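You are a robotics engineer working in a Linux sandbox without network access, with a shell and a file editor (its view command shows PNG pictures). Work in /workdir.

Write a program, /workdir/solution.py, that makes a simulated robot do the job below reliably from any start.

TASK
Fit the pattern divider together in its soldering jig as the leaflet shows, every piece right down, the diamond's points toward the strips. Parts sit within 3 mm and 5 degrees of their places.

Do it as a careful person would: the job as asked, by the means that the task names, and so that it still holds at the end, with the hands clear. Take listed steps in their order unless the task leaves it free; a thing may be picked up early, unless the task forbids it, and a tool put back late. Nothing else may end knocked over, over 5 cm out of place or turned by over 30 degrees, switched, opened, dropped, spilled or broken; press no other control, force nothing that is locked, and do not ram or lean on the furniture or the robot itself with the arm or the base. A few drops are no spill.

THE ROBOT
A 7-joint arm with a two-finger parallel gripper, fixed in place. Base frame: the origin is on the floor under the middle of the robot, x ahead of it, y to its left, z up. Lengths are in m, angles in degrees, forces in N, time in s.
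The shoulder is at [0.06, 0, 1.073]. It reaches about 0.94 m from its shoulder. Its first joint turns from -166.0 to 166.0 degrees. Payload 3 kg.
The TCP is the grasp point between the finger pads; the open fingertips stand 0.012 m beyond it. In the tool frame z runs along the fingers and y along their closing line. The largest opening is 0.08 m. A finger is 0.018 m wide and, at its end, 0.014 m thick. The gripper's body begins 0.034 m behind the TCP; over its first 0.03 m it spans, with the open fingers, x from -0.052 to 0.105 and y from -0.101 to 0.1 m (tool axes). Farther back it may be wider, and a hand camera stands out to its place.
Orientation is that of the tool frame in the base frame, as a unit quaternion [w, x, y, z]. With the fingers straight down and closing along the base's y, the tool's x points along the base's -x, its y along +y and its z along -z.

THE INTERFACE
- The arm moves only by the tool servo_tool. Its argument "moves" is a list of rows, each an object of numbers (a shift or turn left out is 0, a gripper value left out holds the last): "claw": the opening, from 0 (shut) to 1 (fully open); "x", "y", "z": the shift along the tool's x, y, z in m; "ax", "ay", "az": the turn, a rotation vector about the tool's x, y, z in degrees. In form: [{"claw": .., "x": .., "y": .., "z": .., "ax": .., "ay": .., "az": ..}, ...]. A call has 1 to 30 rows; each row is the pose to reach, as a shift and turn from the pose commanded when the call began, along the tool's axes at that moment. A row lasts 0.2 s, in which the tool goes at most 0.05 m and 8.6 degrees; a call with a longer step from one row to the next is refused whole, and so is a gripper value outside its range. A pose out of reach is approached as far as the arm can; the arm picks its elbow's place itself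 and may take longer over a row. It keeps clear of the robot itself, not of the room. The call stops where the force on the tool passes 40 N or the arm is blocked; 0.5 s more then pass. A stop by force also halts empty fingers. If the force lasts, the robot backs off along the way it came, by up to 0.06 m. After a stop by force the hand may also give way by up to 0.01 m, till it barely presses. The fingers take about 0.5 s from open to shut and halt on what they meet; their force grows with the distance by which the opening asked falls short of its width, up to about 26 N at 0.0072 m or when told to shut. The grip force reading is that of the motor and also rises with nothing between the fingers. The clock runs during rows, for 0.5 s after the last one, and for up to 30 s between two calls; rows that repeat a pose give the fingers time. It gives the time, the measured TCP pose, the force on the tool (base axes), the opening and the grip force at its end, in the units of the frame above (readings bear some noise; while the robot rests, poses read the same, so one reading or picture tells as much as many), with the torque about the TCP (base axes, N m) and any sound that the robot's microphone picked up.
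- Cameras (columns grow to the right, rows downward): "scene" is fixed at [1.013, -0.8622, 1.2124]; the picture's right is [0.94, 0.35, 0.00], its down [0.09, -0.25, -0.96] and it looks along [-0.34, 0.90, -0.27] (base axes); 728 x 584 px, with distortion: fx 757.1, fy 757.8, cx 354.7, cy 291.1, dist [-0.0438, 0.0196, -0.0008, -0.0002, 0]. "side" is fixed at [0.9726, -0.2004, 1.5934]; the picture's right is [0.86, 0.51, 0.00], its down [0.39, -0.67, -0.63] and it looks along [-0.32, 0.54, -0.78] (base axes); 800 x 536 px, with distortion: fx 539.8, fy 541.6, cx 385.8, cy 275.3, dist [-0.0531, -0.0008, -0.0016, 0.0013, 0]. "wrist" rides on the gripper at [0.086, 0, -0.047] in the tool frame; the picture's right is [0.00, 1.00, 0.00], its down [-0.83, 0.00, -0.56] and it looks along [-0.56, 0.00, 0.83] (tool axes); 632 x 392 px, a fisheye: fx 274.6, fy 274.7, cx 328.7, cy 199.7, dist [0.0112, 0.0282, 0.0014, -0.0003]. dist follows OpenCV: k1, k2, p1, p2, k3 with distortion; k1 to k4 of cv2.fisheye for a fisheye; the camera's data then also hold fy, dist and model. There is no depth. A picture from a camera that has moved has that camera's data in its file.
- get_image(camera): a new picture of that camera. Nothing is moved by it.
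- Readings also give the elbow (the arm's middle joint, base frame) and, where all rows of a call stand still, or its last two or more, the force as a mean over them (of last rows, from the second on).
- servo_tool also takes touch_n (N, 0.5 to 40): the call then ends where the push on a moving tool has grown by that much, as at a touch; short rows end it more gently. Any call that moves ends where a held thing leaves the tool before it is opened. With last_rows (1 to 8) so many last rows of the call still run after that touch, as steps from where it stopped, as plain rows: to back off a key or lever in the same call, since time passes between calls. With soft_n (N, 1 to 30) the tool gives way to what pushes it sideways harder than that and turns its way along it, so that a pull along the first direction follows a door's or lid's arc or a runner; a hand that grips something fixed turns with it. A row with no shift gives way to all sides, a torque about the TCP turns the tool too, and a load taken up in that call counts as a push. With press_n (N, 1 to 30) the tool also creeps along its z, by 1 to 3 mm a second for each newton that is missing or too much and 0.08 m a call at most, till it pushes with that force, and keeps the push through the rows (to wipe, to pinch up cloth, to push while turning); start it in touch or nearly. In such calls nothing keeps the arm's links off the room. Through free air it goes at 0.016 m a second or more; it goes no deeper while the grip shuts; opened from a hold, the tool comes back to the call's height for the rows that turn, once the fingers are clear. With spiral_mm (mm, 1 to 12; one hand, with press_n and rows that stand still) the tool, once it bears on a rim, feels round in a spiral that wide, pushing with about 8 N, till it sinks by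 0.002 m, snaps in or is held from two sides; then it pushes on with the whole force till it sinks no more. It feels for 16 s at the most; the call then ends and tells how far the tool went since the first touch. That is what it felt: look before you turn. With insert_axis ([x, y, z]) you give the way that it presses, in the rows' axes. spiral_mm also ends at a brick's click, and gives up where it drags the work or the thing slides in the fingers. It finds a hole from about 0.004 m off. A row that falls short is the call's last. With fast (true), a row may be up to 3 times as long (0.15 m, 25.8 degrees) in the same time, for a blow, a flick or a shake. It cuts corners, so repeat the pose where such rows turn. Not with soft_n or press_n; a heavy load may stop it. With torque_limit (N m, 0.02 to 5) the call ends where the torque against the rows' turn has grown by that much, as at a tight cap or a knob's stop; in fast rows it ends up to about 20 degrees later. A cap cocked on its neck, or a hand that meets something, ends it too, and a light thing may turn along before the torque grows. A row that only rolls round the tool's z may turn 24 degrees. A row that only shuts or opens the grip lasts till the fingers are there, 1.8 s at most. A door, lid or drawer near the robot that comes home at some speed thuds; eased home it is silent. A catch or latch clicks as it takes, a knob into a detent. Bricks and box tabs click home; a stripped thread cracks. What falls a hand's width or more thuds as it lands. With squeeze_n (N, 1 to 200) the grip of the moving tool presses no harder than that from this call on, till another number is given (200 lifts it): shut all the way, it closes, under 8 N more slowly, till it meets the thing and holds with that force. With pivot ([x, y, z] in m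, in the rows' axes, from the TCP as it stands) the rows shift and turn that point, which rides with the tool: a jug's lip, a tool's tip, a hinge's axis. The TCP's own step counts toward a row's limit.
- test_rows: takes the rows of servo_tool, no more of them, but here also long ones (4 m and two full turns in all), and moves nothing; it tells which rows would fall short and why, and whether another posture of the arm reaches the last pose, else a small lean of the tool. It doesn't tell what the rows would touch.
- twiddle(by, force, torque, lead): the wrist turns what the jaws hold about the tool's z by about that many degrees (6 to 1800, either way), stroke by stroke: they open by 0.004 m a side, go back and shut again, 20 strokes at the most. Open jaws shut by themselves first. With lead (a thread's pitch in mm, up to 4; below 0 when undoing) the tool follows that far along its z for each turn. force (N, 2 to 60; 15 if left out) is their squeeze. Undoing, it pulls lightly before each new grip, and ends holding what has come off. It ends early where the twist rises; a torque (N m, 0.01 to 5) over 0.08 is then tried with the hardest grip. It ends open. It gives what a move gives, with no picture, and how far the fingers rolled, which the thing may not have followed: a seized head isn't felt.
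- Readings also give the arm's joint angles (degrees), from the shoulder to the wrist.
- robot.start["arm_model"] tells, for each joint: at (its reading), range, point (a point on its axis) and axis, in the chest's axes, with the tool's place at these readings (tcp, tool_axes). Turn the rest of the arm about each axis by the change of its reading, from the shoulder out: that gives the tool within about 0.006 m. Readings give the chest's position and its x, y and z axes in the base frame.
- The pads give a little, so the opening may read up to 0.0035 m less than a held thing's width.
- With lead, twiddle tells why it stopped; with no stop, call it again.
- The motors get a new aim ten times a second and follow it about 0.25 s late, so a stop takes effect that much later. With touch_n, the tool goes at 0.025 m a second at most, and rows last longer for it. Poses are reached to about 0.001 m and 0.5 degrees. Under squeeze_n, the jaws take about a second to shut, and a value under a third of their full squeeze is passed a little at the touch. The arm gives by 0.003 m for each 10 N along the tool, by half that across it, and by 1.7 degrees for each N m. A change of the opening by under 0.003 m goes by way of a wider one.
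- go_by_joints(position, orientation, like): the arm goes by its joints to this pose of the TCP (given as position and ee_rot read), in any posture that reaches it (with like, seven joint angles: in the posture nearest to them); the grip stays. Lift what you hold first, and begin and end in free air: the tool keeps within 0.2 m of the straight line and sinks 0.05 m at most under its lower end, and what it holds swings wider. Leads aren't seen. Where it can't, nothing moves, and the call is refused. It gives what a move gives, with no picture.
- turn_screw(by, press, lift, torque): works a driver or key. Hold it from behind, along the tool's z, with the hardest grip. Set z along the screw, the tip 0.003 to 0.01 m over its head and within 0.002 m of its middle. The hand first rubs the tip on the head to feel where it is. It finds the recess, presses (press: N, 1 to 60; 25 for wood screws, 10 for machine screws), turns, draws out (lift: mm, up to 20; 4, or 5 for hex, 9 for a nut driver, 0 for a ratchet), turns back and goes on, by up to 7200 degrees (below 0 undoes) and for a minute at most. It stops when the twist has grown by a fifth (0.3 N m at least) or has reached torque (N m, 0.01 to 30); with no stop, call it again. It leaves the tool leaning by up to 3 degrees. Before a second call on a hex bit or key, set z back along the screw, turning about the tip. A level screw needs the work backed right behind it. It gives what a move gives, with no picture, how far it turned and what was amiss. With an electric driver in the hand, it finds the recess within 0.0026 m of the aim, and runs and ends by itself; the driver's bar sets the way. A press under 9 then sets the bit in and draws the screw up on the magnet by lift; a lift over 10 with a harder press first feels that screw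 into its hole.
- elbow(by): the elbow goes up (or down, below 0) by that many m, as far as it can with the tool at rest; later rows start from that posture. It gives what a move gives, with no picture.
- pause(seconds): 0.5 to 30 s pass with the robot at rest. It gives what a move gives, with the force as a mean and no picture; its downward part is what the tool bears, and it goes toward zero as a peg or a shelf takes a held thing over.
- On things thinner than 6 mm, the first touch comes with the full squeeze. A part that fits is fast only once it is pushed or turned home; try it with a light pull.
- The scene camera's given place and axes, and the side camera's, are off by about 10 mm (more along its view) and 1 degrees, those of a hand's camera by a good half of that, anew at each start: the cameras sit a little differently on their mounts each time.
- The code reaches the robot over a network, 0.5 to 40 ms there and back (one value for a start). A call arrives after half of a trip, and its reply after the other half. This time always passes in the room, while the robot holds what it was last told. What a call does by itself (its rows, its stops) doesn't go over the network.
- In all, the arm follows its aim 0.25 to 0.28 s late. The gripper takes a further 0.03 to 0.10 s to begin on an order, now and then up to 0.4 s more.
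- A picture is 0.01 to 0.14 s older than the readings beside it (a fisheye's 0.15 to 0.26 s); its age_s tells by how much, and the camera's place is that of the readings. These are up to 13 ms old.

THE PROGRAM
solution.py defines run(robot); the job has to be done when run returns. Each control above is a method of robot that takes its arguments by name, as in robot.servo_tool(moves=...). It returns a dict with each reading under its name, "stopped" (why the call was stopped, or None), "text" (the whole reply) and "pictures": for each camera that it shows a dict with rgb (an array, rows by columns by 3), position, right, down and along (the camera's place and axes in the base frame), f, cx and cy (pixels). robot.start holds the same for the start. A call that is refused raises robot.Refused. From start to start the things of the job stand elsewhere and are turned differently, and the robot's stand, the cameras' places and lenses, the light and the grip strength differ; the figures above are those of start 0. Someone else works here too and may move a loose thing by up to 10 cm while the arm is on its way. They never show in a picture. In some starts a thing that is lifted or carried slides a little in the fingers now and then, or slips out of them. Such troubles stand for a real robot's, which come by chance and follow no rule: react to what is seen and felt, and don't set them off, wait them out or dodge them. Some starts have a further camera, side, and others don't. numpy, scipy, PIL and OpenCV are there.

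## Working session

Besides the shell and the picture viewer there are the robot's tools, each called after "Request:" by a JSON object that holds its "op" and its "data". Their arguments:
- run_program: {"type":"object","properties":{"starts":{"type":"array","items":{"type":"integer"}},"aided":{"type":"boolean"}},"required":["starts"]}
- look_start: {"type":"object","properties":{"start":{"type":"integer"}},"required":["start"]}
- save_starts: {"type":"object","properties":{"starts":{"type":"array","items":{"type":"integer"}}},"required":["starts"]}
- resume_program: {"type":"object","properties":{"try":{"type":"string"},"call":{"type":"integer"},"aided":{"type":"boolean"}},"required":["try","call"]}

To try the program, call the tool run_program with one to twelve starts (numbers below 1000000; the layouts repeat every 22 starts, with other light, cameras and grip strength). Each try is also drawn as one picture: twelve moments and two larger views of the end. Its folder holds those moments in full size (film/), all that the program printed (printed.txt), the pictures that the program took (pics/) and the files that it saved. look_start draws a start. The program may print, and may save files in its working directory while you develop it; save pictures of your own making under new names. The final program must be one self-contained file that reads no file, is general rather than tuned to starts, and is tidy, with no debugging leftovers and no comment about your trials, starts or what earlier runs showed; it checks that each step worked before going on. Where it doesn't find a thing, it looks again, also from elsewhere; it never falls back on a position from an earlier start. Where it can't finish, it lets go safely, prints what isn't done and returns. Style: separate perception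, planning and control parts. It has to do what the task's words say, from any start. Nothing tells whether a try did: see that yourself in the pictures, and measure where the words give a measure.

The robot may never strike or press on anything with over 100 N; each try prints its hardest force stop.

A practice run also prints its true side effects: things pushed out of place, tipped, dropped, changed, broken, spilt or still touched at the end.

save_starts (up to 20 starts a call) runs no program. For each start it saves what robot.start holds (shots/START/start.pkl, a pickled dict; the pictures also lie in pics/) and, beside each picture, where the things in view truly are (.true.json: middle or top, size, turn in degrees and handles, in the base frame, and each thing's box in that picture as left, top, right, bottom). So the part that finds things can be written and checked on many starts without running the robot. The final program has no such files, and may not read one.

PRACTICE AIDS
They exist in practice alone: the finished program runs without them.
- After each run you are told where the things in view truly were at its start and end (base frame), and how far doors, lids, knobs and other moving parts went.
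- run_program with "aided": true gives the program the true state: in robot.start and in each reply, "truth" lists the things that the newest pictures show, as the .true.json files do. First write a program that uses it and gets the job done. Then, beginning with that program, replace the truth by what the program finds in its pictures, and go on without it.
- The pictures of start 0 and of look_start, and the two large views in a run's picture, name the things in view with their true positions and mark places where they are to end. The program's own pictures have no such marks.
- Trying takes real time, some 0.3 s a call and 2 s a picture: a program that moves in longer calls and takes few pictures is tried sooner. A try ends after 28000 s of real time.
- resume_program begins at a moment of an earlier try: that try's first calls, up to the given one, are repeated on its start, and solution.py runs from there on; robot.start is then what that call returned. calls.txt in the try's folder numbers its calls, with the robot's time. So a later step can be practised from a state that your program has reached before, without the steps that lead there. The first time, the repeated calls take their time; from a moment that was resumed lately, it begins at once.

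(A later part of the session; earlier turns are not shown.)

```bash
cd /workdir && cat src/f_control.py
```

```text
# =============================================================================================
# Control
# =============================================================================================

class Mishap(Exception):
    """A step did not go as it should; the things around a place need a new look."""

    def __init__(self, what, place):
        super().__init__(what)
        self.place = np.array(place)


class Arm:
    """Moves the tool to poses in the base frame, and takes its pictures."""

    def __init__(self, robot):
        self.robot = robot
        self.reach = Reach(robot.start)
        self.mount = Mount()
        self.bias = np.zeros(3)         # of the position readings, against the camera's poses
        self.reply = robot.start

    @property
    def pose(self):
        w, x, y, z = self.reply["ee_rot"]
        return frame(Rotation.from_quat([x, y, z, w]).as_matrix(), self.reply["position"] - self.bias)

    @property
    def place(self):
        return self.pose[:3, 3]

    @property
    def opening(self):
        return self.reply["grip_width"]

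    def rows(self, poses, opening=None):
        rows = []
        for local in invert(self.pose) @ np.array(poses):
            spin = Rotation.from_matrix(local[:3, :3]).as_rotvec(degrees=True)
            rows.append(dict(zip(("x", "y", "z", "ax", "ay", "az"), map(float, (*local[:3, 3], *spin)))))
            if opening is not None:
                rows[-1]["claw"] = float(np.clip(opening / FULL_OPENING, 0, 1))
        return rows

    def move(self, *goals, stride=0.04, opening=None, rest=0, **options):
        """Go straight from goal to goal and rest some rows at the last. Returns why it stopped, or None."""
        poses = [self.pose]
        for goal in goals:
            poses += self.reach.path(poses[-1], goal, stride)
        del poses[0]
        while poses:
            batch, poses = poses[:20], poses[20:]
            batch += [] if poses else batch[-1:] * rest
            self.reply = self.robot.servo_tool(moves=self.rows(batch, opening), **options)
            if self.reply["stopped"]:
                break
        return self.reply["stopped"]

    def feel(self, goal, force, stride=2 * MM):
        """Go slowly toward a goal until the push has grown by a force."""
        return self.move(goal, stride=stride, touch_n=force)

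    def land(self, tool, force, beyond):
        """Feel downward for something hard that is expected at a pose. True if it is met."""
        return bool(self.feel(raised(tool, 4 * MM), force, 4 * MM) or self.feel(raised(tool, -beyond), force, MM))

    def settle(self, goal, tolerance=0.5 * MM, tries=2):
        """Take out what is left of the way to a near goal."""
        for _ in range(tries):
            distance, angle = separation(self.pose, goal)
            if distance < tolerance and angle < 0.4:
                break
            self.move(goal, stride=4 * MM, rest=1, touch_n=8)

    def grip(self, opening, squeeze=FULL_SQUEEZE, **options):
        rows = [{"claw": float(opening / FULL_OPENING)}] * 3
        self.reply = self.robot.servo_tool(moves=rows, squeeze_n=squeeze, **options)

    def look(self):
        self.reply = self.robot.pause(seconds=0.6)
        picture = self.robot.get_image(camera="wrist")["pictures"]["wrist"]
        return View(picture, self.mount, self.pose, self.opening)


@dataclass
class Load:
    """What the fingers hold."""
    shape: Shape
    held: np.ndarray        # its pose in the tool's frame

    def tool(self, pose):
        """Where the tool is when the load has a pose."""
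        return pose @ invert(self.held)


PROBES = [(0, 0), (0, 0)] + [(radius * np.cos(angle), radius * np.sin(angle))
                             for radius, count in ((0.9 * MM, 6), (1.7 * MM, 10), (2.6 * MM, 12))
                             for angle in 2 * np.pi * (np.arange(count) + 0.25) / count]


class Hands:
    """The skills of the job. Each checks its outcome and raises a Mishap if that is amiss."""

    def __init__(self, arm, world, planner):
        self.arm, self.world, self.planner = arm, world, planner
        self.load = None
        self.origin = None      # where the last part was taken

    def check_load(self):
        if self.load and self.arm.opening < 0.6 * MM:
            load, self.load = self.load, None
            raise Mishap(f"the {load.shape.name} is not in the fingers", self.arm.place)

    def go(self, *goals, **options):
        """A move through free air."""
        stopped = self.arm.move(*goals, **options)
        if stopped and "left the tool" in stopped and not self.load:
            stopped = self.arm.move(goals[-1], **options)
        if stopped and self.load:
            self.arm.grip(0)
        self.check_load()
        if stopped:
            raise Mishap(f"the arm was stopped: {stopped}", self.arm.place)

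    def travel(self, goal, opening=None, descend=True):
        """Up, over the things and down to the goal, or only to a safe height above it."""
        load = self.load and self.load.shape.boxes.placed(self.load.held)
        way = self.planner.way(self.arm.pose, goal, max(opening or 0, self.arm.opening), load)
        if way[0][2, 3] > self.arm.place[2] + 4 * MM:
            self.go(way[0], stride=0.012 if load else 0.03)
        self.go(*way[1:], opening=opening, rest=1)
        if descend and way[-1][2, 3] > goal[2, 3] + MM:
            self.go(goal, stride=0.02)

    def look_from(self, tools):
        views = []
        for tool in tools:
            self.travel(tool, None if self.load else FULL_OPENING)
            views.append(self.arm.look())
        return views

    def approach(self, plan):
        """Look at the part from just before its grasp. False if it proves to lie a little otherwise."""
        part, before = plan.part, plan.pick @ shift(z=-APPROACH)
        self.origin = part.place
        self.travel(before, plan.grasp.opening)
        if not self.world.confirm(part, [self.arm.look()]):
            self.world.parts.remove(part)
            raise Mishap(f"the {part.shape.name} is no longer where it was", part.place)
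        distance, angle = separation(before, plan.pick @ shift(z=-APPROACH))
        return distance < 6 * MM and angle < 10

    def take(self, plan):
        arm, part, grasp = self.arm, plan.part, plan.grasp
        pick = plan.pick
        self.go(pick @ shift(z=-0.024), stride=0.015, rest=1)
        arm.feel(pick @ shift(z=-6 * MM), 5, stride=4 * MM)
        flat = part.shape in STRIPS and grasp.width > 5 * MM
        arm.feel(*((pick @ shift(z=2 * MM), 3, MM) if flat else (pick, 5)))
        if separation(arm.pose, pick)[0] > 4 * MM:
            part.misses += 1
            self.withdraw()
            raise Mishap(f"the fingers met something before they were around the {part.shape.name}", part.place)
        step = difference(np.eye(4), invert(arm.pose) @ pick) * (1, 0, 1, 0, 1, 0)
        arm.grip(0, grasp.squeeze, **({"press_n": 2} if flat and arm.reply["stopped"] else {}))
        self.world.parts.remove(part)
        self.load = Load(part.shape, nudge(np.eye(4), step) @ invert(grasp.hold))
        self.check_load()
        if not -4 * MM < arm.opening - grasp.width < 1.6 * MM or self.world.in_jig(part) and self.caught():
            self.let_go()
            part.misses += 1
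            self.world.parts.append(part)
            raise Mishap(f"the fingers closed on something other than the {part.shape.name} as it lay", part.place)

    def caught(self):
        """Whether a small lift meets with more than a part's weight. If so, the lift is undone."""
        start = self.arm.pose
        self.go(raised(start, 5 * MM), stride=2 * MM, rest=3)
        heavy = self.arm.reply["ft_force"][2] < -2.5
        if heavy:
            self.arm.feel(start, 8)
        return heavy

    def withdraw(self):
        self.arm.move(self.arm.pose @ shift(z=-0.035), stride=0.012)

    def let_go(self, gap=8 * MM):
        self.arm.grip(min(self.arm.opening + gap, FULL_OPENING))
        self.load = None
        self.withdraw()

    def inspect(self):
        """See how the load sits in the fingers. Returns the view and the load's boxes in it."""
        load, view = self.load, self.arm.look()
        self.check_load()
        held = self.world.in_hand(load.shape, load.held, view)
        if held is not None:
            step = difference(load.held, held) * (1, 1, 1, 0, 1, 0)
            if load.shape in STRIPS and abs(step[2]) < 4 * MM:
                step *= (0.5, 0, 0, 0, abs(step[4]) > 0.02, 0)
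            load.held = nudge(load.held, step)
        return view, load.shape.boxes.placed(view.tool @ load.held)

    def feel_underside(self, goal, rim):
        """Set a held strip down beside its slots, to learn how far it hangs below the fingers."""
        arm, load = self.arm, self.load
        inward = np.sign(apply(invert(goal), self.world.jig[:3, 3])[1])
        beside = load.tool(goal @ shift(8 * MM, 8 * MM * inward, rim))
        height = max(arm.place[2] - beside[2, 3], 0) + 0.016
        self.go(raised(arm.pose, height + beside[2, 3] - arm.place[2]), raised(beside, height), stride=0.01)
        if arm.land(beside, 3, 8 * MM):
            load.held = nudge(load.held, np.r_[arm.pose[:3, :3].T @ UP * (beside[2, 3] - arm.place[2]), 0, 0, 0])
        self.go(raised(arm.pose, 5 * MM), stride=5 * MM)

    def lower(self, tool, rim, drop, firm):
        """Lower the load past the rim toward the tool's pose. True if it gets there, or to its drop."""
        arm = self.arm
        if not arm.feel(raised(tool, rim + 2.5 * MM), 3, stride=5 * MM):
            arm.settle(raised(tool, rim + 2 * MM))
            if self.load.shape in STRIPS:
                arm.feel(raised(tool, -3 * MM), 4)
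                if arm.place[2] - tool[2, 3] > 1.5 * MM:
                    arm.feel(raised(tool, -3 * MM), 10, stride=1.5 * MM)
            elif not arm.feel(raised(tool, rim - 3.5 * MM), 3 if firm else 1.5, stride=0.5 * MM):
                arm.feel(raised(tool, drop or -3 * MM), 6)
        self.check_load()
        return arm.place[2] - tool[2, 3] < drop + 2.5 * MM

    def insert(self, goal, rim, drop, sight, probes=PROBES[:14]):
        """Put the load in at goal, feeling for the way in, and let it go. False if it stays on the rim."""
        arm, load = self.arm, self.load
        for attempt, offset in enumerate(probes):
            if attempt:
                sight = self.inspect()
            if load.shape in STRIPS and attempt in (2, 8):
                self.feel_underside(goal, rim)
            aim = shift(*self.world.play(load.shape, goal, *sight)) @ goal @ shift(*offset)
            if self.lower(load.tool(aim), rim, drop, attempt > 8):
                self.let_go()
                self.world.parts.append(Part(load.shape, goal, []))
                return True
            self.go(raised(arm.pose, max(load.tool(goal)[2, 3] + rim - arm.place[2], 0) + 6 * MM), stride=5 * MM)
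        return False

    def hover(self, goal, rim):
        self.travel(raised(self.load.tool(goal), rim + 0.02), descend=False)
        return self.inspect()

    def seat(self, plan):
        """Carry the load to its seat and put it in; if that fails, find the jig anew and try for longer."""
        world, shape = self.world, self.load.shape
        seat, rim, drop = invert(world.jig) @ plan.goal, RIM[shape], plan.grasp.drop
        sight = self.hover(plan.goal, rim)
        if world.jig_in_place(*sight) and self.insert(plan.goal, rim, drop, sight, PROBES[:5]):
            return
        if not world.follow_jig(self.look_from(self.planner.circuit(world.jig[:3, 3]))):
            raise Mishap("the jig is no longer where it was", world.jig[:3, 3])
        goal = world.jig @ seat
        if not self.insert(goal, rim, drop, self.hover(goal, rim), PROBES[:14] if shape in STRIPS else PROBES):
            raise Mishap(f"the {shape.name} does not go into its seat", goal[:3, 3])

    def set_down(self, goal, gap=0.014):
        """Lower the load till it touches, about at the goal, and let it go."""
        tool = self.load.tool(goal)
        self.travel(raised(tool, 0.018))
        self.arm.land(tool, 3, 8 * MM)
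        self.check_load()
        self.arm.grip(min(self.arm.opening + gap, FULL_OPENING))
        self.load = None

    def park(self, goal):
        strip = self.load.shape in STRIPS
        if strip and self.arm.opening < 5 * MM:
            upright = self.load.tool(goal)
            goal = raised(upright @ turn("x", 15), 0.02) @ self.load.held
        self.set_down(goal, 0.05 if strip else 0.014)
        self.withdraw()

    def erect(self, plan):
        """Tip a flat strip over the rails' ends between the fingers, and close these, which stands it up."""
        arm, shape = self.arm, self.load.shape
        end = min(self.planner.rail_ends(), key=lambda pose: np.linalg.norm((pose - plan.goal)[:3, 3]))
        self.set_down(plan.goal, CAGE - arm.opening)
        yaw = 0 if arm.pose[:3, 0] @ end[:3, 0] < 0 else 180
        tool, outward = end @ shift(0, LAY_INSET, FINGERTIP) @ stance(yaw), -end[:3, 1]
        arm.feel(raised(tool, 6 * MM), 5)
        arm.land(tool, 3, 3 * MM)
        if arm.place[2] < tool[2, 3] + 3 * MM:
            tool[:3, 3] += outward * LAY_INSET + UP * (arm.place[2] + 0.7 * MM - tool[2, 3])
            for beyond in (5.5 * MM, 8 * MM):
                arm.move(raised(arm.pose, tool[2, 3] - arm.place[2]), shift(*outward * beyond) @ tool,
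                         stride=2 * MM, opening=CAGE, rest=3, touch_n=6)
                arm.feel(shift(*-outward * MM) @ tool, 5)
                arm.grip(9 * MM, squeeze=4)
                if arm.opening < 12 * MM:
                    arm.move(shift(*outward * MM + UP * 0.013) @ tool, stride=4 * MM, rest=1)
                    arm.grip(0)
                    break
                arm.grip(CAGE)
        if not 0.7 * MM < arm.opening < 4 * MM:
            self.let_go(max(CAGE - arm.opening, 4 * MM))
            raise Mishap(f"the {shape.name} did not stand up", end[:3, 3])
        standing = end @ shift(0, -MM, PART_HEIGHT / 2) @ turn("z", yaw)
        step = difference(np.eye(4), invert(arm.pose) @ standing @ DOWN) * (1, 0, 1, 0, 1, 0)
        self.load = Load(shape, nudge(np.eye(4), step) @ DOWN)

    def drag(self, stroke):
        """Bear on a part with the fingertips and draw it along."""
        arm, part = self.arm, stroke.part
        self.origin = part.place
        self.travel(raised(stroke.start, 0.035), stroke.opening)
        if not arm.land(stroke.start, 3, 0.012):
            part.misses += 1
            self.withdraw()
            raise Mishap(f"the {part.shape.name} is not felt where it was seen", part.place)
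        end = raised(stroke.end, arm.place[2] - stroke.start[2, 3])
        arm.move(arm.pose, rest=2, press_n=5)
        arm.move(end, stride=max(separation(arm.pose, end)[0] / 19, 3 * MM), rest=2, press_n=5)
        self.withdraw()

    def press_home(self, part, seat):
        """Push a part that stands a little high in its seat right down."""
        arm, shape = self.arm, part.shape
        level = seat[2, 3] + shape.skin[:, 2].max()
        for tool in self.planner.pressing(part):
            self.travel(raised(tool, 0.025), 0.0)
            arm.land(tool, 12, hand_boxes(0.0).placed(tool).bottom() - level + 6 * MM)
            height = hand_boxes(0.0).placed(arm.pose).bottom() - level
            self.withdraw()
            if height > 2 * MM:
                part.misses += 1
                raise Mishap(f"the {shape.name} does not go right down", part.place)
        part.pose, part.views, part.presses = seat, [], part.presses + 1
```

```bash
cd /workdir && cat dev.py xd.py xi.py mkres.py lg.sh build.sh t28.py t30.py
```

```text
from core import *
import pickle,time
np.set_printoptions(suppress=True,linewidth=170,precision=3)
def rd(s):
    q=s['ee_rot']; return frame(Rotation.from_quat([*q[1:],q[0]]).as_matrix(),s['position'])
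def survey(i):
    S=pickle.load(open(f'runs/007_start{i}/survey.pkl','rb')); m=Mount()
    V=[View(v['pic'],m,rd(v['state']),v['state']['grip_width']) for v in S['views']]
    return V,S['truth0']
SH={'soldering jig':JIG,'long brass strip':LONG_STRIP,'tinned cross strip':CROSS_STRIP,'copper ring':RING,'copper diamond':DIAMOND,'bridge handle':HANDLE}
def tpose(t,board=None):
    sh=SH[t['name']]; P=shift(*t['centre'])@turn('z',t['yaw']+(90 if sh is HANDLE else 0))
    if sh is JIG: P=P@shift(z=-0.016)
    if board is None: return P
    B=shift(*board['centre'])@turn('z',board['yaw'])
    if sh is HANDLE and 1<t['tilt']<6:
        e=[np.abs(apply(invert(B)@P,(s*.075,0,0))[:2])-(.37,.16) for s in(1,-1)]
        P=P@turn('y',t['tilt']*(1 if e[0].max()>e[1].max() else -1))
    if 45>t['tilt']>5 and sh in(RING,DIAMOND):
        l=apply(invert(B),P[:3,3])
        out=B[:3,0]*np.sign(l[0]) if abs(l[0])-.37>abs(l[1])-.16 else B[:3,1]*np.sign(l[1])
        P=nudge(P,np.r_[0,0,0,np.cross(UP,out)*np.radians(t['tilt'])])
    return P
def boardof(T):
    b=np.mean([t['centre'] for t in T if 'brass' in t['name']],0); return dict(centre=[b[0]+.1325,b[1]-.2205,.75],yaw=-45)
CAM=frame(np.array([[0,-.8264,-.5631],[1,0,0],[0,-.5631,.8264]]),(.0858,0,-.0474))
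def load(path):
    L=pickle.load(open(path+'/log.pkl','rb')); m=Mount(); V=[]
    for i,(lab,n,k,o) in enumerate(L):
        if n=='get_image' and 'wrist' in o['pictures']:
            v=View(o['pictures']['wrist'],m,None,L[i-1][3]['grip_width']); v.tool=v.reported@invert(CAM); v.label=lab; v.i=i+1; v.truth=o.get('truth'); V.append(v)
    return V
def draw(view,items,scale=3,others=None,crop=True,gamma=.8):
    im=cv2.resize((255*(view.rgb[...,::-1]/255.)**gamma).astype('u1'),None,fx=scale,fy=scale,interpolation=cv2.INTER_CUBIC); A=[]
    for sh,P in items:
        bl=Boxes.union([sh.boxes.placed(P),view.hand(),others or Boxes()])
        _,px,nr,_,w=visible_edges(sh.edges,P,view,bl); A.append(px)
        for p in px: cv2.circle(im,tuple(np.round(((p+.5)*scale-.5)*8).astype(int).tolist()),6,(0,255,0),-1,cv2.LINE_AA,3)
    A=np.concatenate(A) if A else []
    if crop and len(A):
        a=np.maximum(A.min(0)-12,0).astype(int)*scale; b=(A.max(0)+12).astype(int)*scale; im=im[a[1]:b[1],a[0]:b[0]]
    return im
def sheet(ims,path='v/a.png',W=1900):
    rows=[[]]
    for i in ims:
        if sum(j.shape[1]+4 for j in rows[-1])+i.shape[1]>W and rows[-1]: rows.append([])
        rows[-1].append(i[:,:W])
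    out=[]
    for r in rows:
        h=max(i.shape[0] for i in r); x=np.hstack([np.pad(i,((0,h+4-i.shape[0]),(0,4),(0,0))) for i in r]); out.append(x)
    w=max(o.shape[1] for o in out); cv2.imwrite(path,np.vstack([np.pad(o,((0,0),(0,w-o.shape[1]),(0,0))) for o in out]))
def dd(A,B):
    d=difference(np.eye(4),invert(A)@B); return np.r_[d[:3]*1000,np.degrees(d[3:])]
def ortho(view,P,ur,vr,s=8,gamma=.8):
    u,v=np.meshgrid(np.arange(ur[0],ur[1],1/s),np.arange(vr[0],vr[1],1/s))
    px,ins=view.project(apply(P,np.stack([u,v,0*u],-1)*MM))
    im=cv2.remap(view.rgb,px.astype('f4'),None,cv2.INTER_CUBIC)*ins[...,None]
    im=np.ascontiguousarray((255*(im[...,::-1]/255.)**gamma).astype('u1'))
    for k in range(-400,400):
        if s<4 and k%10: continue
        x=int((k-ur[0])*s); cv2.line(im,(x,0),(x,10 if k%5==0 else 4),(0,255,0),1)
        if k%(10 if s>=4 else 50)==0: cv2.putText(im,str(k),(x-10,24),0,0.4,(0,255,255),1)
        y=int((k-vr[0])*s); cv2.line(im,(0,y),(10 if k%5==0 else 4,y),(0,255,0),1)
        if k%(10 if s>=4 else 50)==0: cv2.putText(im,str(k),(12,y+4),0,0.4,(0,255,255),1)
    return im
def surveyed(i):
    C=pickle.load(open('cal007.pkl','rb')); V,T=survey(i); B=boardof(T); V[0].mount.error=C[i][0]; J=C[i][1]
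    b=np.mean([difference(v.reported@invert(CAM),v.tool) for v in V],0)[:3]*(1,1,0)
    items=[(SH[t['name']],shift(*-b)@tpose(t,B)) for t in T if t['name'] in SH]
    balance_colours(V,J)
    return V,J,items
def match(sh,P,items):
    s,Q=min(items,key=lambda it:np.linalg.norm(it[1][:3,3]-P[:3,3]))
    ax=2 if s in(RING,DIAMOND) else 0
    a=np.degrees(np.arccos(min(1,abs(P[:3,ax]@Q[:3,ax]))))
    r=np.degrees(np.arccos(min(1,max(abs(P[:3,0]@Q[:3,0]),abs(P[:3,0]@Q[:3,1]))))) if s is DIAMOND else 0 if s is RING else np.degrees(np.arccos(np.clip(P[:3,2]@Q[:3,2],-1,1)))
    return f'{"ok" if s is sh else s.name} d{np.linalg.norm(P[:3,3]-Q[:3,3])*1000:.1f} a{a:.0f} r{r:.0f}'
def top(F,key,n=8):
    F=sorted(F,key=lambda f:-key(f)); G=[]
    for f in F:
        if all(np.linalg.norm(f.pose[:3,3]-g.pose[:3,3])>.018 for g in G): G.append(f)
    return G[:n]
def show(G,items): return ' | '.join(f'{f.shape.name[0]} {f.score:.2f} {f.detail:.2f} {f.colour:.2f} '+match(f.shape,f.pose,items) for f in G)
import os
def loadcal(path):
    V=load(path); f=path+'/cal.pkl'
    T=V[0].truth; J=tpose([t for t in T if 'jig' in t['name']][0])
    if not os.path.exists(f):
        st=path.split('start')[-1]; C=pickle.load(open('cal007.pkl','rb'))
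        if int(st) in C: e=C[int(st)][0]
        else:
            calibrate_mount([v for v in V if v.label=='find'][:9]+V[:1],J[:3,3]+(0,0,.01)); e=V[0].mount.error
        pickle.dump(e,open(f,'wb'))
    V[0].mount.error=pickle.load(open(f,'rb'))
    L=pickle.load(open(path+'/log.pkl','rb'))
    b=np.median([difference(v.tool,rd(L[v.i-2][3]))[:3] for v in V],0)
    for v in V: v.tool=rd(L[v.i-2][3]); v.tool[:2,3]-=b[:2]; v.bias=b*(1,1,0)
    balance_colours(V[:1],J)
    return V,shift(*-V[0].bias)@J
NAMES={s.name:s for s in (JIG,RACK,*SEATS)}
def read_log(path):
    if os.path.exists(path+'/log.pkl'): return pickle.load(open(path+'/log.pkl','rb'))
    f=open(path+'/log.stream','rb'); D=[[],[],[]]
    while True:
        try: t,x=pickle.load(f)
        except Exception: break
        D[t].append(x)
    o=dict(D[2]); return D[0],D[1],o.get('bias'),o['start']
class Run:
        import glob
        path=glob.glob('runs/'+path)[0]
        d=read_log(path); s.log,s.snaps,s.bias=d[:3]; s.start=d[3] if len(d)>3 else pickle.load(open('shots/0/start.pkl','rb')); s.mount=Mount(); s.V={}; s.path=path
        l=s.snaps[-1] if s.snaps else None
        if l is not None: s.mount.error,s.mount.grey=(l['error'],l['grey']) if isinstance(l,dict) else l[6:8]
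        if s.bias is None: s.bias=np.zeros(3)
        for i,(lab,n,k,o) in enumerate(s.log):
            if n=='get_image':
                r=s.log[i-1][3]; v=View(o['pictures']['wrist'],s.mount,shift(*-s.bias)@rd(r),r['grip_width']); v.i=i+1; v.label=lab; s.V[i+1]=v
        s.base=s
        if isinstance(l,dict) and l['first'] and l['first'][0]<0:
            for q in sorted(glob.glob('runs/*_'+path.split('_')[-1]))[::-1]:
                if q<path and os.path.exists(q+'/log.txt') and not open(q+'/log.txt').readline().startswith('3 survey'):
                    s.base=Run(q[5:]); s.V.update({-i:v for i,v in s.base.V.items()}); s.start=s.base.start; break
    def snap(s,call,what=None):
        return [n for n in s.snaps if n['call']<=call and what in(None,n['what'])][-1]
    def world(s,n):
        w=World(); w.jig=n['jig']; w.racks={NAMES[k]:v for k,v in n['racks'].items()}; w.clutter=n['clutter']; w.quality=n['quality']; w.first_views=[s.V[i] for i in n['first']]
        w.parts=[Part(NAMES[a],b,[s.V[i] for i in c],d,e) for a,b,c,d,e in n['parts']]; return w
    def planner(s,w): return Planner(Reach(s.start),w)
    def pics(s,*ii,things=(),scale=1.5,path='v/a.png',crop=False):
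        ims=[]
        for i in ii:
            im=draw(s.V[i],things,scale,crop=crop); cv2.putText(im,f'{i} {s.V[i].label}',(5,20),0,.7,(0,255,255),2); ims.append(im)
        sheet(ims,path)
mm=lambda p:np.round(np.asarray(p)*1000,1)

# ---- development harness ----
import pickle,time,traceback
np.set_printoptions(suppress=True,linewidth=200,precision=1)
class Stream:
    def __init__(s,f,tag): s.f,s.tag,s.n=f,tag,0
    def __len__(s): return s.n
    def append(s,x): s.n+=1; pickle.dump((s.tag,x),s.f); s.f.flush()
class Spy:
    def __init__(s,r): s.r=r; s.start=r.start; s.Refused=r.Refused; s.label=''; s.f=open('log.txt','w'); f=open('log.stream','wb'); s.log,s.snaps,s.other=Stream(f,0),Stream(f,1),Stream(f,2); s.other.append(('start',{k:v for k,v in r.start.items() if k!='pictures'}))
    def __getattr__(s,n):
        def call(**k):
            o=getattr(s.r,n)(**k); s.log.append((s.label,n,k,o)); return o
        return call
    def say(s,*a): print(len(s.log),*a,file=s.f,flush=True)
def instrument(spy):
    def wrapm(cls,name,after=None,label=False):
        f=getattr(cls,name)
        def g(self,*a,**k):
            old=spy.label
            if label: spy.label=name
            t=time.process_time()
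            try: r=f(self,*a,**k)
            except Mishap as e:
                if not getattr(e,'told',0): spy.say('MISHAP in',name,e,e.place*1000); e.told=1
                raise
            finally: spy.label=old
            if after:
                o=after(self,r,time.process_time()-t,*a,**k)
                if o is not None: spy.say(name,*o)
            return r
        setattr(cls,name,g)
    mm=lambda p:np.round(np.asarray(p)*1000,1)
    def pl(self,r,t,shape):
        if r is None: return ('None',shape.name)
        if isinstance(r,Stroke): return ('stroke',r.part.shape.name,mm(r.part.place),'tilt %.0f'%tilt(r.part.pose),'by',mm((r.end-r.start)[:3,3]),'lean %.0f'%tilt(r.start@DOWN),'%.1fs'%t)
        g=r.grasp; return (r.purpose,r.part.shape.name,mm(r.part.place),'tilt %.0f'%tilt(r.part.pose),'cost %.1f'%r.cost,'hold',mm(g.hold[:3,3]),'lean %.0f roll %.0f'%(tilt(g.hold@DOWN),g.roll),'j7 %.0f'%self.reach.roll(r.pick),'%.1fs'%t)
    wrapm(Planner,'next_plan',pl)
    cv=World.convincing
    def conv(self,fit,*a):
        self.lastfit=fit; return cv(self,fit,*a)
    World.convincing=conv
    def cf(self,r,t,part,views):
        f=self.lastfit; seat=self.seat_under(part)
        if r and len(views)>1 and f.score>.8*self.quality and (seat is None or self.is_home(part)): return None
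        return (r,part.shape.name,mm(part.place),'%.2f %.2f %.2f %.0f'%(f.score/self.quality,f.detail/self.quality,f.colour,f.seen),'' if seat is None else np.array(misfit(part.shape,part.pose,seat))*(1000,1000,1,1))
    wrapm(World,'confirm',cf)
    ad=World.adopt
    def adopt(self,fits,views):
        n=len(self.parts); ad(self,fits,views)
        if self.first_views is not views and len(self.clutter) and getattr(self,'begun',0):
            for p in self.parts[n:]:
                f=[f for f in fits if f.pose is p.pose][0]; spy.say('adopt',p.shape.name,mm(p.place),'tilt %.0f'%tilt(p.pose),'%.2f %.2f %.2f'%(f.score/self.quality,f.detail/self.quality,f.colour))
    World.adopt=adopt
    lk=Arm.look
    def look(self):
        v=lk(self); v.i=len(spy.log); spy.mount=self.mount; return v
    Arm.look=look
    def snap(w,what,**k):
        spy.snaps.append(dict(what=what,call=len(spy.log),jig=w.jig,racks={k.name:v for k,v in w.racks.items()},parts=[(p.shape.name,p.pose,[v.i for v in p.views],p.presses,p.misses) for p in w.parts],clutter=w.clutter,quality=w.quality,first=[v.i for v in w.first_views],error=spy.mount.error,grey=spy.mount.grey,**k))
    up=World.update
    def update(self,views,middle,half=.2):
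        snap(self,'update',views=[v.i for v in views],middle=middle,half=half); return up(self,views,middle,half)
    World.update=update
    npl=Planner.next_plan
    def next_plan(self,shape):
        snap(self.world,'plan',shape=shape.name); return npl(self,shape)
    Planner.next_plan=next_plan
    def upd(self,r,t,views,middle,half=.2):
        return (mm(middle),'missing',[s.name for s in self.missing()],'%.1fs'%t)
    wrapm(World,'update',upd)
    wrapm(World,'in_hand',lambda s,r,t,sh,held,v:(None,) if r is None else (difference(held,r)*np.repeat((1000,57.3),3),))
    wrapm(World,'play',lambda s,r,t,*a:(mm(r),) if r.any() else None)
    wrapm(World,'follow_jig',lambda s,r,t,*a:None if r else (r,))
    wrapm(World,'jig_in_place',lambda s,r,t,*a:None if r else (r,))
    wrapm(Planner,'steering',lambda s,r,t,p,seat:(r is not None,np.array(misfit(p.shape,p.pose,seat))*(1000,1000,1,1)))
    wrapm(World,'move_jig',lambda s,r,t,p:(mm(p[:3,3]),heading(p[:3,0])))
    def fe(self,r,t,goal,force,stride=0):
        if spy.label in('insert','press_home','erect','feel_underside','set_down','drag') and (r or force>2) and stride not in(5*MM,4*MM) or (r and spy.label): return (spy.label,force,'T' if r else '-',mm(self.place-goal[:3,3]),np.array(self.reply['ft_force']),np.array(self.reply['moment'])*100)
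    wrapm(Arm,'feel',fe)
    for n in 'approach take inspect insert feel_underside seat set_down park erect press_home look_from let_go drag'.split():
        wrapm(Hands,n,(lambda s,r,t,p:('w',mm(s.arm.opening))) if n=='take' else None,True)
    def sv(self,r,t):
        w=self.world; w.begun=1; spy.other.append(('bias',self.arm.bias))
        return ('q %.2f'%w.quality,'jig',mm(w.jig[:3,3]),'%.1f'%heading(w.jig[:3,0]),'bias',mm(self.arm.bias),'mount',difference(np.eye(4),self.arm.mount.error)*np.repeat((1000,57.3),3),'clutter',len(w.clutter),mm(w.clutter[:,2].max(initial=0)),'%.0fs'%t)
    wrapm(Job,'survey',sv)
_run=run
def run(robot):
    spy=Spy(robot); instrument(spy)
    try: _run(spy)
    except Exception: spy.say(traceback.format_exc()); raise

# ---- injected drops (practice only) ----
SALT,CHANCE,AGAIN,MOST=3,{'long strip':0,'cross strip':.15,'ring':.75,'diamond':1,'handle':1},.4,8
MAX_MISHAPS=24
_hover=Hands.hover; _state={}
def hover(self,goal,rim):
    arm=self.arm; spy=arm.robot
    rng=_state.setdefault('rng',np.random.default_rng(int(abs(sum(spy.start['position']))*1e4)+int(abs(self.world.jig[0,3])*1e3)+SALT))
    key=self.load.shape.name+str(len(self.world.open_seats(self.load.shape)))
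    if spy.label=='seat' and _state.get('n',0)<MOST and _state.get('load') is not self.load and rng.random()<CHANCE[self.load.shape.name]*(AGAIN if _state.get('last')==key else 1):
        _state['n']=_state.get('n',0)+1; _state['last']=key
        way=self.planner.way(arm.pose,raised(self.load.tool(goal),rim+.02),arm.opening,self.load.shape.boxes.placed(self.load.held))
        self.go(way[0],stride=.012); k=int(rng.integers(len(way)//3+1,len(way)+1)); way=way[1:]+way[-1:]*3
        poses=[arm.pose]
        for g in way: poses+=arm.reach.path(poses[-1],g,.04)
        rows=arm.rows(poses[1:])[:min(k+4,30)]; k=min(k,len(rows)-3)
        for i,r in enumerate(rows[k-1:]): r['claw']=float((arm.opening+.008)/.08) if i<2 else 0.
        spy.say('INJECT',self.load.shape.name,k,len(way)-3,np.round(poses[k][:3,3]*1000))
        arm.reply=spy.servo_tool(moves=rows); arm.grip(0); self.check_load()
    _state['load']=self.load
    return _hover(self,goal,rim)
Hands.hover=hover
_grip=Arm.grip
def grip(self,opening,squeeze=FULL_SQUEEZE,**k):
    _grip(self,opening,squeeze,**k)
    if self.robot.label=='erect': self.robot.say('   erect grip',round(opening*1000,1),'->',round(self.opening*1000,1),np.array(self.reply['ft_force']))
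Arm.grip=grip
# usage: mkres.py RUN CALL  -> solution.py that resumes with the world snapshot at/before CALL
from dev import *
import sys,base64,zlib
R=Run(sys.argv[1]); n=R.snap(int(sys.argv[2]),sys.argv[3] if len(sys.argv)>3 else None)
pics={}
for i in map(abs,n['first']):
    v=R.base.V[i]; p=dict(R.base.log[i-1][3]['pictures']['wrist']); p['rgb']=cv2.imencode('.jpg',v.rgb,[cv2.IMWRITE_JPEG_QUALITY,93])[1].tobytes(); pics[i]=(p,v.tool,v.opening)
d=dict(n=n,bias=R.bias,pics=pics,start={k:R.start[k] for k in('arm_model','chest position','chest axes')})
blob=base64.b85encode(zlib.compress(pickle.dumps(d))).decode()
open('xr.py','w').write('''
import base64,zlib
RES=pickle.loads(zlib.decompress(base64.b85decode(%r)))
_ri=Reach.__init__
Reach.__init__=lambda s,start:_ri(s,RES['start'])
def _survey(self):
    n,w=RES['n'],self.world; N={s.name:s for s in(JIG,RACK,*SEATS)}
    self.arm.bias=RES['bias']; self.arm.mount.error,self.arm.mount.grey=n['error'],n['grey']
    w.jig,w.racks,w.clutter,w.quality=n['jig'],{N[k]:v for k,v in n['racks'].items()},n['clutter'],n['quality']
    w.parts=[Part(N[a],b,[]) for a,b,c,d,e in n['parts']]
    for i,(p,tool,op) in RES['pics'].items():
        p['rgb']=cv2.imdecode(np.frombuffer(p['rgb'],'u1'),1); v=View(p,self.arm.mount,tool,op); v.i=-i; w.first_views.append(v)
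    self.arm.reply=self.robot.pause(seconds=.5); self.arm.look()
Job.survey=_survey
'''%blob)
print('snapshot at',n['call'],n['what'],[(a,mm(b[:3,3]).tolist()) for a,b,*_ in n['parts']],len(blob))
#!/bin/bash
# compact log: drops routine lines
grep -v -E "feel insert|confirm True|in_hand \[|take w|play|missing \[\] " runs/$1/log.txt | awk '{k=$2$3$4; if(k==p && ($3=="None"||$2=="MISHAP")) next; p=k; print}' | cut -c1-${2:-170}
#!/bin/bash
cd /workdir; cat src/[a-z]*_*.py > core.py
if [ "$1" = final ]; then cp core.py solution.py; elif [ -n "$1" ]; then cat core.py "$@" > solution.py; fi
from dev import *
import sys
for name in sys.argv[1:]:
  R=Run(name); S=[n for n in R.snaps]
  for k,n in enumerate(S):
    if n['what']!='update' or len(n['views'])>5: continue
    w=R.world(n); V=[R.V[i] for i in n['views']]; g=np.r_[n['middle'][:2],w.ground]
    for p in list(w.parts):
        if p.shape in STRIPS and w.seat_under(p) is None and w.slot_under(p) is None: w.parts.remove(p)
    for sh in STRIPS:
        if sh not in w.missing(): continue
        t=time.time(); F=strip_parts(sh,V,g,.2,w.things(),w.first_views); t=time.time()-t; N=len(w.parts); w.adopt(F,V); A=[p.pose for p in w.parts[N:]]
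        print(name,n['call'],mm(g[:2]),'%.1fs'%t,' | '.join('%s%s t%d %.2f %.2f %.2f %d'%('*'*any(f.pose is a for a in A),np.round(f.pose[:3,3]*1000).astype(int),tilt(f.pose),f.score/w.quality,f.detail/w.quality,f.colour,f.seen) for f in top([f for f in F if w.convincing(f)],lambda f:f.merit,3)),flush=True)
from dev import *
import sys
CASES={'016_start5':[(206,216),(276,286),(301,311),(342,352),(368,378),(410,468),(420,468),(592,830),(602,830),(651,830),(773,830)],'016_start10':[(75,112),(84,112),(93,112),(127,137),(167,177),(192,202),(232,242),(271,437),(299,437),(347,437)],'016_start6':[(221,230),(260,269)],'016_start7':[(134,152),(143,152)]}
def cases(names):
  for name in names:
    R=Run(name)
    for call,later in CASES[name]:
        n=R.snap(call,'update'); w=R.world(n); V=[R.V[i] for i in n['views']]; g=np.r_[n['middle'][:2],w.ground]
        w2=R.world(R.snap(later,'plan')); T=w2.parts[-1]
        yield name,call,R,w,V,g,T
if __name__=='__main__':
  for name,call,R,w,V,g,T in cases(sys.argv[1:]):
    sh=T.shape; views=nearest_views(V,g,5); earlier=nearest_views(w.first_views,g,5); fresh=[without_edges(v,w.things()) for v in views]
    f=fit_edges(sh,T.pose,fresh,w.boxes(),reaches=(5,3)); print(name,call,'dist',mm(np.linalg.norm(T.place-g)),'true fit %.2f %.2f %.2f %d w%d'%(f.score/w.quality,f.detail/w.quality,f.colour,f.seen,f.witnesses),'moved',mm(separation(f.pose,T.pose)[0]),'gap',mm(w.boxes().distance(apply(f.pose,sh.skin),.01)))
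    L=long_lines(fresh,g,.2)
    for k,(m,way) in enumerate(L):
        l=apply(invert(f.pose),m+np.outer((-.05,.05),way))
        if np.all(np.hypot(l[:,1],np.abs(l[:,2])-.013)<.004):
            pts=m+np.outer(np.linspace(-.07,.07,29),way); G=strip_guesses(sh,(m,way),views)
            print('    line',k,len(L),'slide',mm(l[:,0].mean()),'old %.2f new %.2f'%(edge_support(earlier,pts,way).mean(),edge_support(views,pts,way).mean()),[(round(s,2),np.round(dd(f.pose,p)[:3]).astype(int).tolist()) for s,p in G[:3]])
    print('    best',' | '.join('%s %.2f %.2f %.2f %d'%(np.round(dd(f.pose,q.pose)[:3]).astype(int),q.score/w.quality,q.detail/w.quality,q.colour,q.seen) for q in top(strip_parts(sh,V,g,.2,w.things(),w.first_views),lambda f:f.merit,2)))
```

```bash
cd /workdir && ls runs/025_start29 runs/025_start29/.link | head -30; ls runs/025_start29/pics | head -80 | tr '\n' ' '; cat runs/025_start29/log.txt | cut -c1-200 | tail -40; cat runs/025_start29/pics/262_wrist.json
```

```text
runs/025_start29:
log.txt
pics
printed.txt
solution.py

runs/025_start29/.link:
answer0
answer1
answer10
answer100
answer101
answer102
answer103
answer104
answer105
answer106
answer107
answer108
answer109
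answer11
answer110
answer111
answer112
answer113
answer114
answer115
answer116
answer117
answer118
000_scene.json 000_scene.png 000_side.json 000_side.png 000_wrist.json 000_wrist.png 003_wrist.json 003_wrist.png 007_wrist.json 007_wrist.png 011_wrist.json 011_wrist.png 015_wrist.json 015_wrist.png 019_wrist.json 019_wrist.png 023_wrist.json 023_wrist.png 026_wrist.json 026_wrist.png 030_wrist.json 030_wrist.png 033_wrist.json 033_wrist.png 037_wrist.json 037_wrist.png 040_wrist.json 040_wrist.png 044_wrist.json 044_wrist.png 048_wrist.json 048_wrist.png 058_wrist.json 058_wrist.png 071_wrist.json 071_wrist.png 081_wrist.json 081_wrist.png 084_wrist.json 084_wrist.png 088_wrist.json 088_wrist.png 091_wrist.json 091_wrist.png 095_wrist.json 095_wrist.png 104_wrist.json 104_wrist.png 115_wrist.json 115_wrist.png 124_wrist.json 124_wrist.png 137_wrist.json 137_wrist.png 147_wrist.json 147_wrist.png 150_wrist.json 150_wrist.png 153_wrist.json 153_wrist.png 157_wrist.json 157_wrist.png 160_wrist.json 160_wrist.png 169_wrist.json 169_wrist.png 181_wrist.json 181_wrist.png 184_wrist.json 184_wrist.png 187_wrist.json 187_wrist.png 191_wrist.json 191_wrist.png 195_wrist.json 195_wrist.png 204_wrist.json 204_wrist.png 215_wrist.json 215_wrist.png 108 feel insert 4 T [-0.1  0.5 11.6] [ 0.5 -0.5 -1. ] [0. 6. 3.]
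109 feel insert 10 - [ 0.5 -0.2  2.1] [-2.7  1.8  2.7] [ 4.  7. -2.]
111 next_plan seat long strip [477.7 648.1 761.9] tilt 0 cost 0.8 hold [0. 0. 6.] lean 0 roll 0 j7 -78 0.1s
115 confirm True long strip [477.3 647.9 762. ] 1.06 1.06 0.72 2964 
119 take w 1.7
120 MISHAP in seat the long strip is not in the fingers [475.8 648.6 798.2]
133 adopt long strip [476.8 648.2 761.9] tilt 0 1.04 1.01 0.69
133 update [475.8 648.6 798.2] missing [] 0.2s
133 next_plan seat long strip [476.8 648.2 761.9] tilt 0 cost 0.8 hold [0. 0. 6.] lean 0 roll 0 j7 -78 0.1s
136 confirm True long strip [476.7 648.1 761.9] 1.07 1.04 0.64 3026 
140 take w 1.7
144 in_hand [ 0.3  0.1  0.  -0.   0.2 -0. ]
148 feel insert 4 T [ 0.7 -0.3  3.4] [-2.3 -1.9  0.5] [-14. -10.   4.]
164 update [573.  390.2 748.9] missing [] 0.5s
164 next_plan seat cross strip [717.7 316.  762. ] tilt 1 cost 1.4 hold [ 0.  0. 13.] lean 0 roll 0 j7 -20 0.6s
168 confirm True cross strip [717.6 316.2 762. ] 1.05 0.94 0.99 2362 
172 take w 1.5
176 in_hand [-0.2  0.1  0.7  0.1  0.6 -0.1]
180 feel insert 4 T [ 0.5  0.6 13.7] [-0.6 -0.5 -0.4] [-3.  1.  5.]
181 feel insert 10 - [-0.3 -0.2  3. ] [-0.6 -1.1  4.6] [-9. 12. -1.]
183 next_plan seat cross strip [747.9 285.8 761.9] tilt 2 cost 0.5 hold [0. 0. 6.] lean 0 roll 0 j7 -22 0.3s
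186 confirm True cross strip [747.7 286.1 761.9] 1.05 0.85 0.99 2263 
190 take w 1.8
194 in_hand [ 0.1  0.4 -0.7  0.  -0.1  0.1]
198 feel insert 4 T [-0.1 -0.1  3.5] [0.  0.7 0.4] [ 3. -4.  2.]
200 next_plan seat cross strip [777.1 256.5 761.9] tilt 1 cost 0.3 hold [0. 0. 6.] lean 0 roll 0 j7 -25 0.2s
204 confirm True cross strip [777.  256.6 761.9] 0.95 0.82 0.99 2116 
208 take w 1.6
212 in_hand [0.1 0.1 1.3 0.1 0.5 0. ]
216 feel insert 4 T [-0.7  0.1  3. ] [ 0.3 -1.1 -0.3] [ 3. -7.  5.]
218 next_plan seat cross strip [806.4 226.9 761.9] tilt 1 cost 1.3 hold [ 0.  0. 13.] lean 0 roll 0 j7 -28 0.1s
221 confirm True cross strip [806.9 226.8 761.9] 1.02 0.95 0.98 2273 
225 take w 1.3
227 MISHAP in seat the cross strip is not in the fingers [628.2 338.1 844.4]
239 update [628.2 338.1 844.4] missing ['cross strip'] 3.6s
251 update [806.4 226.9 761.9] missing ['cross strip'] 2.5s
263 update [573.  390.2 748.9] missing ['cross strip'] 3.6s
276 update [724.3 191.2 748.9] missing ['cross strip'] 2.4s
288 update [421.6 589.2 748.9] missing ['cross strip'] 1.7s
301 update [827.2  55.9 748.9] missing ['cross strip'] 1.0s
{"position": [0.5474, 0.4149, 0.9519], "right": [0.7003, 0.7138, -0.0031], "down": [0.6169, -0.6031, 0.5056], "along": [0.3591, -0.3559, -0.8627], "f": 274.6, "cx": 328.7, "cy": 199.7, "fy": 274.7, "dist": [0.0112, 0.0282, 0.0014, -0.0003], "model": "fisheye", "age_s": 0.201}
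```

```bash
cd /workdir && ./lg.sh 025_start27 200 | tail -50; tail -70 runs/025_start27/calls.txt | cut -c1-200
```

```text
36 update [751.2 191.1 768.2] missing ['long strip', 'ring'] 18.9s
36 survey q 0.75 jig [609.4 424.7 748.9] 135.0 bias [-1.2 -0.7  0. ] mount [-0.2 -0.9 -4.5 -0.5  0.3 -0. ] clutter 117 826.3 42s
36 next_plan seat long strip [425.  593.8 761.9] tilt 1 cost 0.9 hold [0. 0. 6.] lean 0 roll 0 j7 -77 0.7s
51 next_plan seat long strip [454.7 623.5 761.9] tilt 0 cost 0.8 hold [0. 0. 6.] lean 0 roll 0 j7 -77 0.6s
61 MISHAP in seat the long strip is not in the fingers [628.6 442.6 820.5]
76 adopt long strip [627.5 442.1 781.7] tilt 0 1.14 1.04 0.58
76 next_plan seat long strip [484.2 653.  761.9] tilt 1 cost 0.8 hold [0. 0. 6.] lean 0 roll 0 j7 -78 0.5s
94 next_plan seat long strip [514.  682.6 761.9] tilt 1 cost 9.1 hold [-10.   0.   8.] lean 16 roll 8 j7 -81 0.3s
103 MISHAP in seat the long strip is not in the fingers [519.7 673.9 819.2]
116 adopt long strip [508.8 676.4 761.1] tilt 88 1.08 1.12 0.32
116 next_plan erect long strip [508.8 676.4 761.1] tilt 88 cost 26.6 hold [ 0.  -8.6  1.5] lean 80 roll 0 j7 -73 0.4s
129 feel set_down 3 T [-0.1 -0.5  7.3] [-0.7 -0.6 -1.3] [-2. -1. -4.]
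131 feel erect 5 - [-0.9  0.5  0.4] [-0.6 -0.5  0. ] [-1.  0. -1.]
133 feel erect 3 T [1.1 0.4 3.6] [0.3 0.2 0.9] [-1. -1. -3.]
135 feel erect 5 - [-0.4  0.6  0.5] [-0.6 -0.4 -0.7] [ 0.  2. -3.]
139 MISHAP in seat the long strip is not in the fingers [414.5 582.8 804.2]
151 adopt long strip [401.7 571.  749.6] tilt 92 1.10 1.09 0.51
151 next_plan erect long strip [401.7 571.  749.6] tilt 92 cost 22.3 hold [  0. -11.   0.] lean 90 roll 0 j7 -75 0.1s
157 feel take 3 T [ 0.4 -0.1  3.5] [-0.7  0.1  0.5] [-5. -1.  1.]
160 MISHAP in set_down the long strip is not in the fingers [401.4 570.6 774.2]
174 adopt long strip [401.9 571.  750.1] tilt 91 1.10 1.06 0.52
174 next_plan erect long strip [401.9 571.  750.1] tilt 91 cost 22.2 hold [  0. -11.   0.] lean 90 roll 0 j7 -76 0.2s
180 feel take 3 T [0.2 0.  3.1] [-0.3  0.5  0.5] [1. 1. 1.]
183 MISHAP in set_down the long strip is not in the fingers [402.  571.9 772.7]
196 adopt long strip [402.  571.  749.8] tilt 91 1.08 1.07 0.48
196 next_plan erect long strip [402.  571.  749.8] tilt 91 cost 22.1 hold [  0. -11.   0.] lean 90 roll 0 j7 -76 0.2s
202 feel take 3 T [1.6 0.4 3.1] [ 0.3  0.4 -0.2] [ 0. -1.  1.]
205 MISHAP in set_down the long strip is not in the fingers [403.1 571.8 774.5]
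149 247.0 s servo_tool
150 248.1 s pause
151 248.1 s get_image
152 254.2 s servo_tool
153 255.3 s pause
154 255.3 s get_image
155 256.6 s servo_tool
156 258.2 s servo_tool
157 260.3 s servo_tool
158 263.0 s servo_tool
159 264.1 s servo_tool
160 265.2 s servo_tool
161 266.2 s servo_tool
162 270.8 s servo_tool
163 271.7 s servo_tool
164 272.8 s pause
165 272.8 s get_image
166 275.7 s servo_tool
167 276.8 s pause
168 276.8 s get_image
169 278.8 s servo_tool
170 279.9 s pause
171 279.9 s get_image
172 282.5 s servo_tool
173 283.6 s pause
174 283.6 s get_image
175 287.9 s servo_tool
176 289.0 s pause
177 289.0 s get_image
178 290.2 s servo_tool
179 291.7 s servo_tool
180 293.9 s servo_tool
181 296.8 s servo_tool
182 297.9 s servo_tool
183 299.1 s servo_tool
184 300.0 s servo_tool
185 304.2 s servo_tool
186 305.3 s pause
187 305.3 s get_image
188 308.2 s servo_tool
189 309.3 s pause
190 309.3 s get_image
191 311.3 s servo_tool
192 312.4 s pause
193 312.4 s get_image
194 314.9 s servo_tool
195 316.0 s pause
196 316.0 s get_image
197 321.6 s servo_tool
198 322.7 s pause
199 322.7 s get_image
200 323.9 s servo_tool
201 325.5 s servo_tool
202 327.3 s servo_tool
203 330.0 s servo_tool
204 331.1 s servo_tool
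205 332.3 s servo_tool
206 333.3 s servo_tool
207 337.8 s servo_tool
208 338.9 s pause
209 338.9 s get_image
210 341.7 s servo_tool
211 342.8 s pause
212 342.8 s get_image
213 344.7 s servo_tool
214 345.8 s pause
215 345.8 s get_image
216 348.4 s servo_tool
217 349.5 s pause
218 349.5 s get_image
```

```bash
cd /workdir && ls runs/025_start29/.link | sed 's/[0-9]*$//' | sort | uniq -c; ls -la runs/025_start29/.link | head -12; head -c 400 runs/025_start29/.link/answer3 | strings | head; ls runs/025_start27/.link 2>/dev/null| wc -l; cat replay.py
```

```text
    315 answer
    314 call
      1 in.tar
      1 pid
      1 up
total 2836
drwxr-xr-x 2 agent agent  20480 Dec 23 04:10 .
drwxr-xr-x 4 agent agent   4096 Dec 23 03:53 ..
-rw-r--r-- 1 agent agent   1604 Jan  1  1970 answer0
-rw-r--r-- 1 agent agent    959 Jan  1  1970 answer1
-rw-r--r-- 1 agent agent    939 Jan  1  1970 answer10
-rw-r--r-- 1 agent agent   1015 Jan  1  1970 answer100
-rw-r--r-- 1 agent agent    953 Jan  1  1970 answer101
-rw-r--r-- 1 agent agent    975 Jan  1  1970 answer102
-rw-r--r-- 1 agent agent    897 Jan  1  1970 answer103
-rw-r--r-- 1 agent agent     88 Jan  1  1970 answer104
-rw-r--r-- 1 agent agent    949 Jan  1  1970 answer105
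0
# replay a logged run through core.py (no robot): memory / time profile, regression check
import sys,pickle,time,resource,numpy as np,importlib
def rss():
print('python',rss())
import core
print('import',rss())
log,snaps,bias,start=__import__('dev').read_log(f'runs/{sys.argv[1]}'); del snaps
import cv2,json,glob
pics={}
for f in sorted(glob.glob(f'runs/{sys.argv[1]}/pics/000_*.png')):
    n=f.split('_')[-1][:-4]; j=json.load(open(f[:-4]+'.json')); j['rgb']=cv2.imread(f)[...,::-1].copy(); pics[n]=j
start['pictures']=pics
base=rss()[0]; print('log',rss())
class Refused(Exception): pass
class Fake:
    def __init__(s): s.start=start; s.Refused=Refused; s.i=0; s.hw=0; s.bad=0
    def __getattr__(s,n):
        def call(**k):
            lab,m,a,o=log[s.i]; s.i+=1
            if m!=n: print('diverged at',s.i,n,m); raise SystemExit
            if n=='servo_tool':
                e=max(abs(a['moves'][-1].get(q,0)-k['moves'][-1].get(q,0)) for q in 'xyz')
                if e>1e-4 and s.bad<5: s.bad+=1; print('differs',s.i,lab,round(e*1000,2))
            r,h=rss()
            if h>s.hw+15: s.hw=h; print(s.i,lab,'rss',r-base,'peak',h-base,'t %.0f'%time.process_time())
            return o
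        return call
core.run(Fake()); print('end',rss(),base,time.process_time())bash: strings: command not found
```

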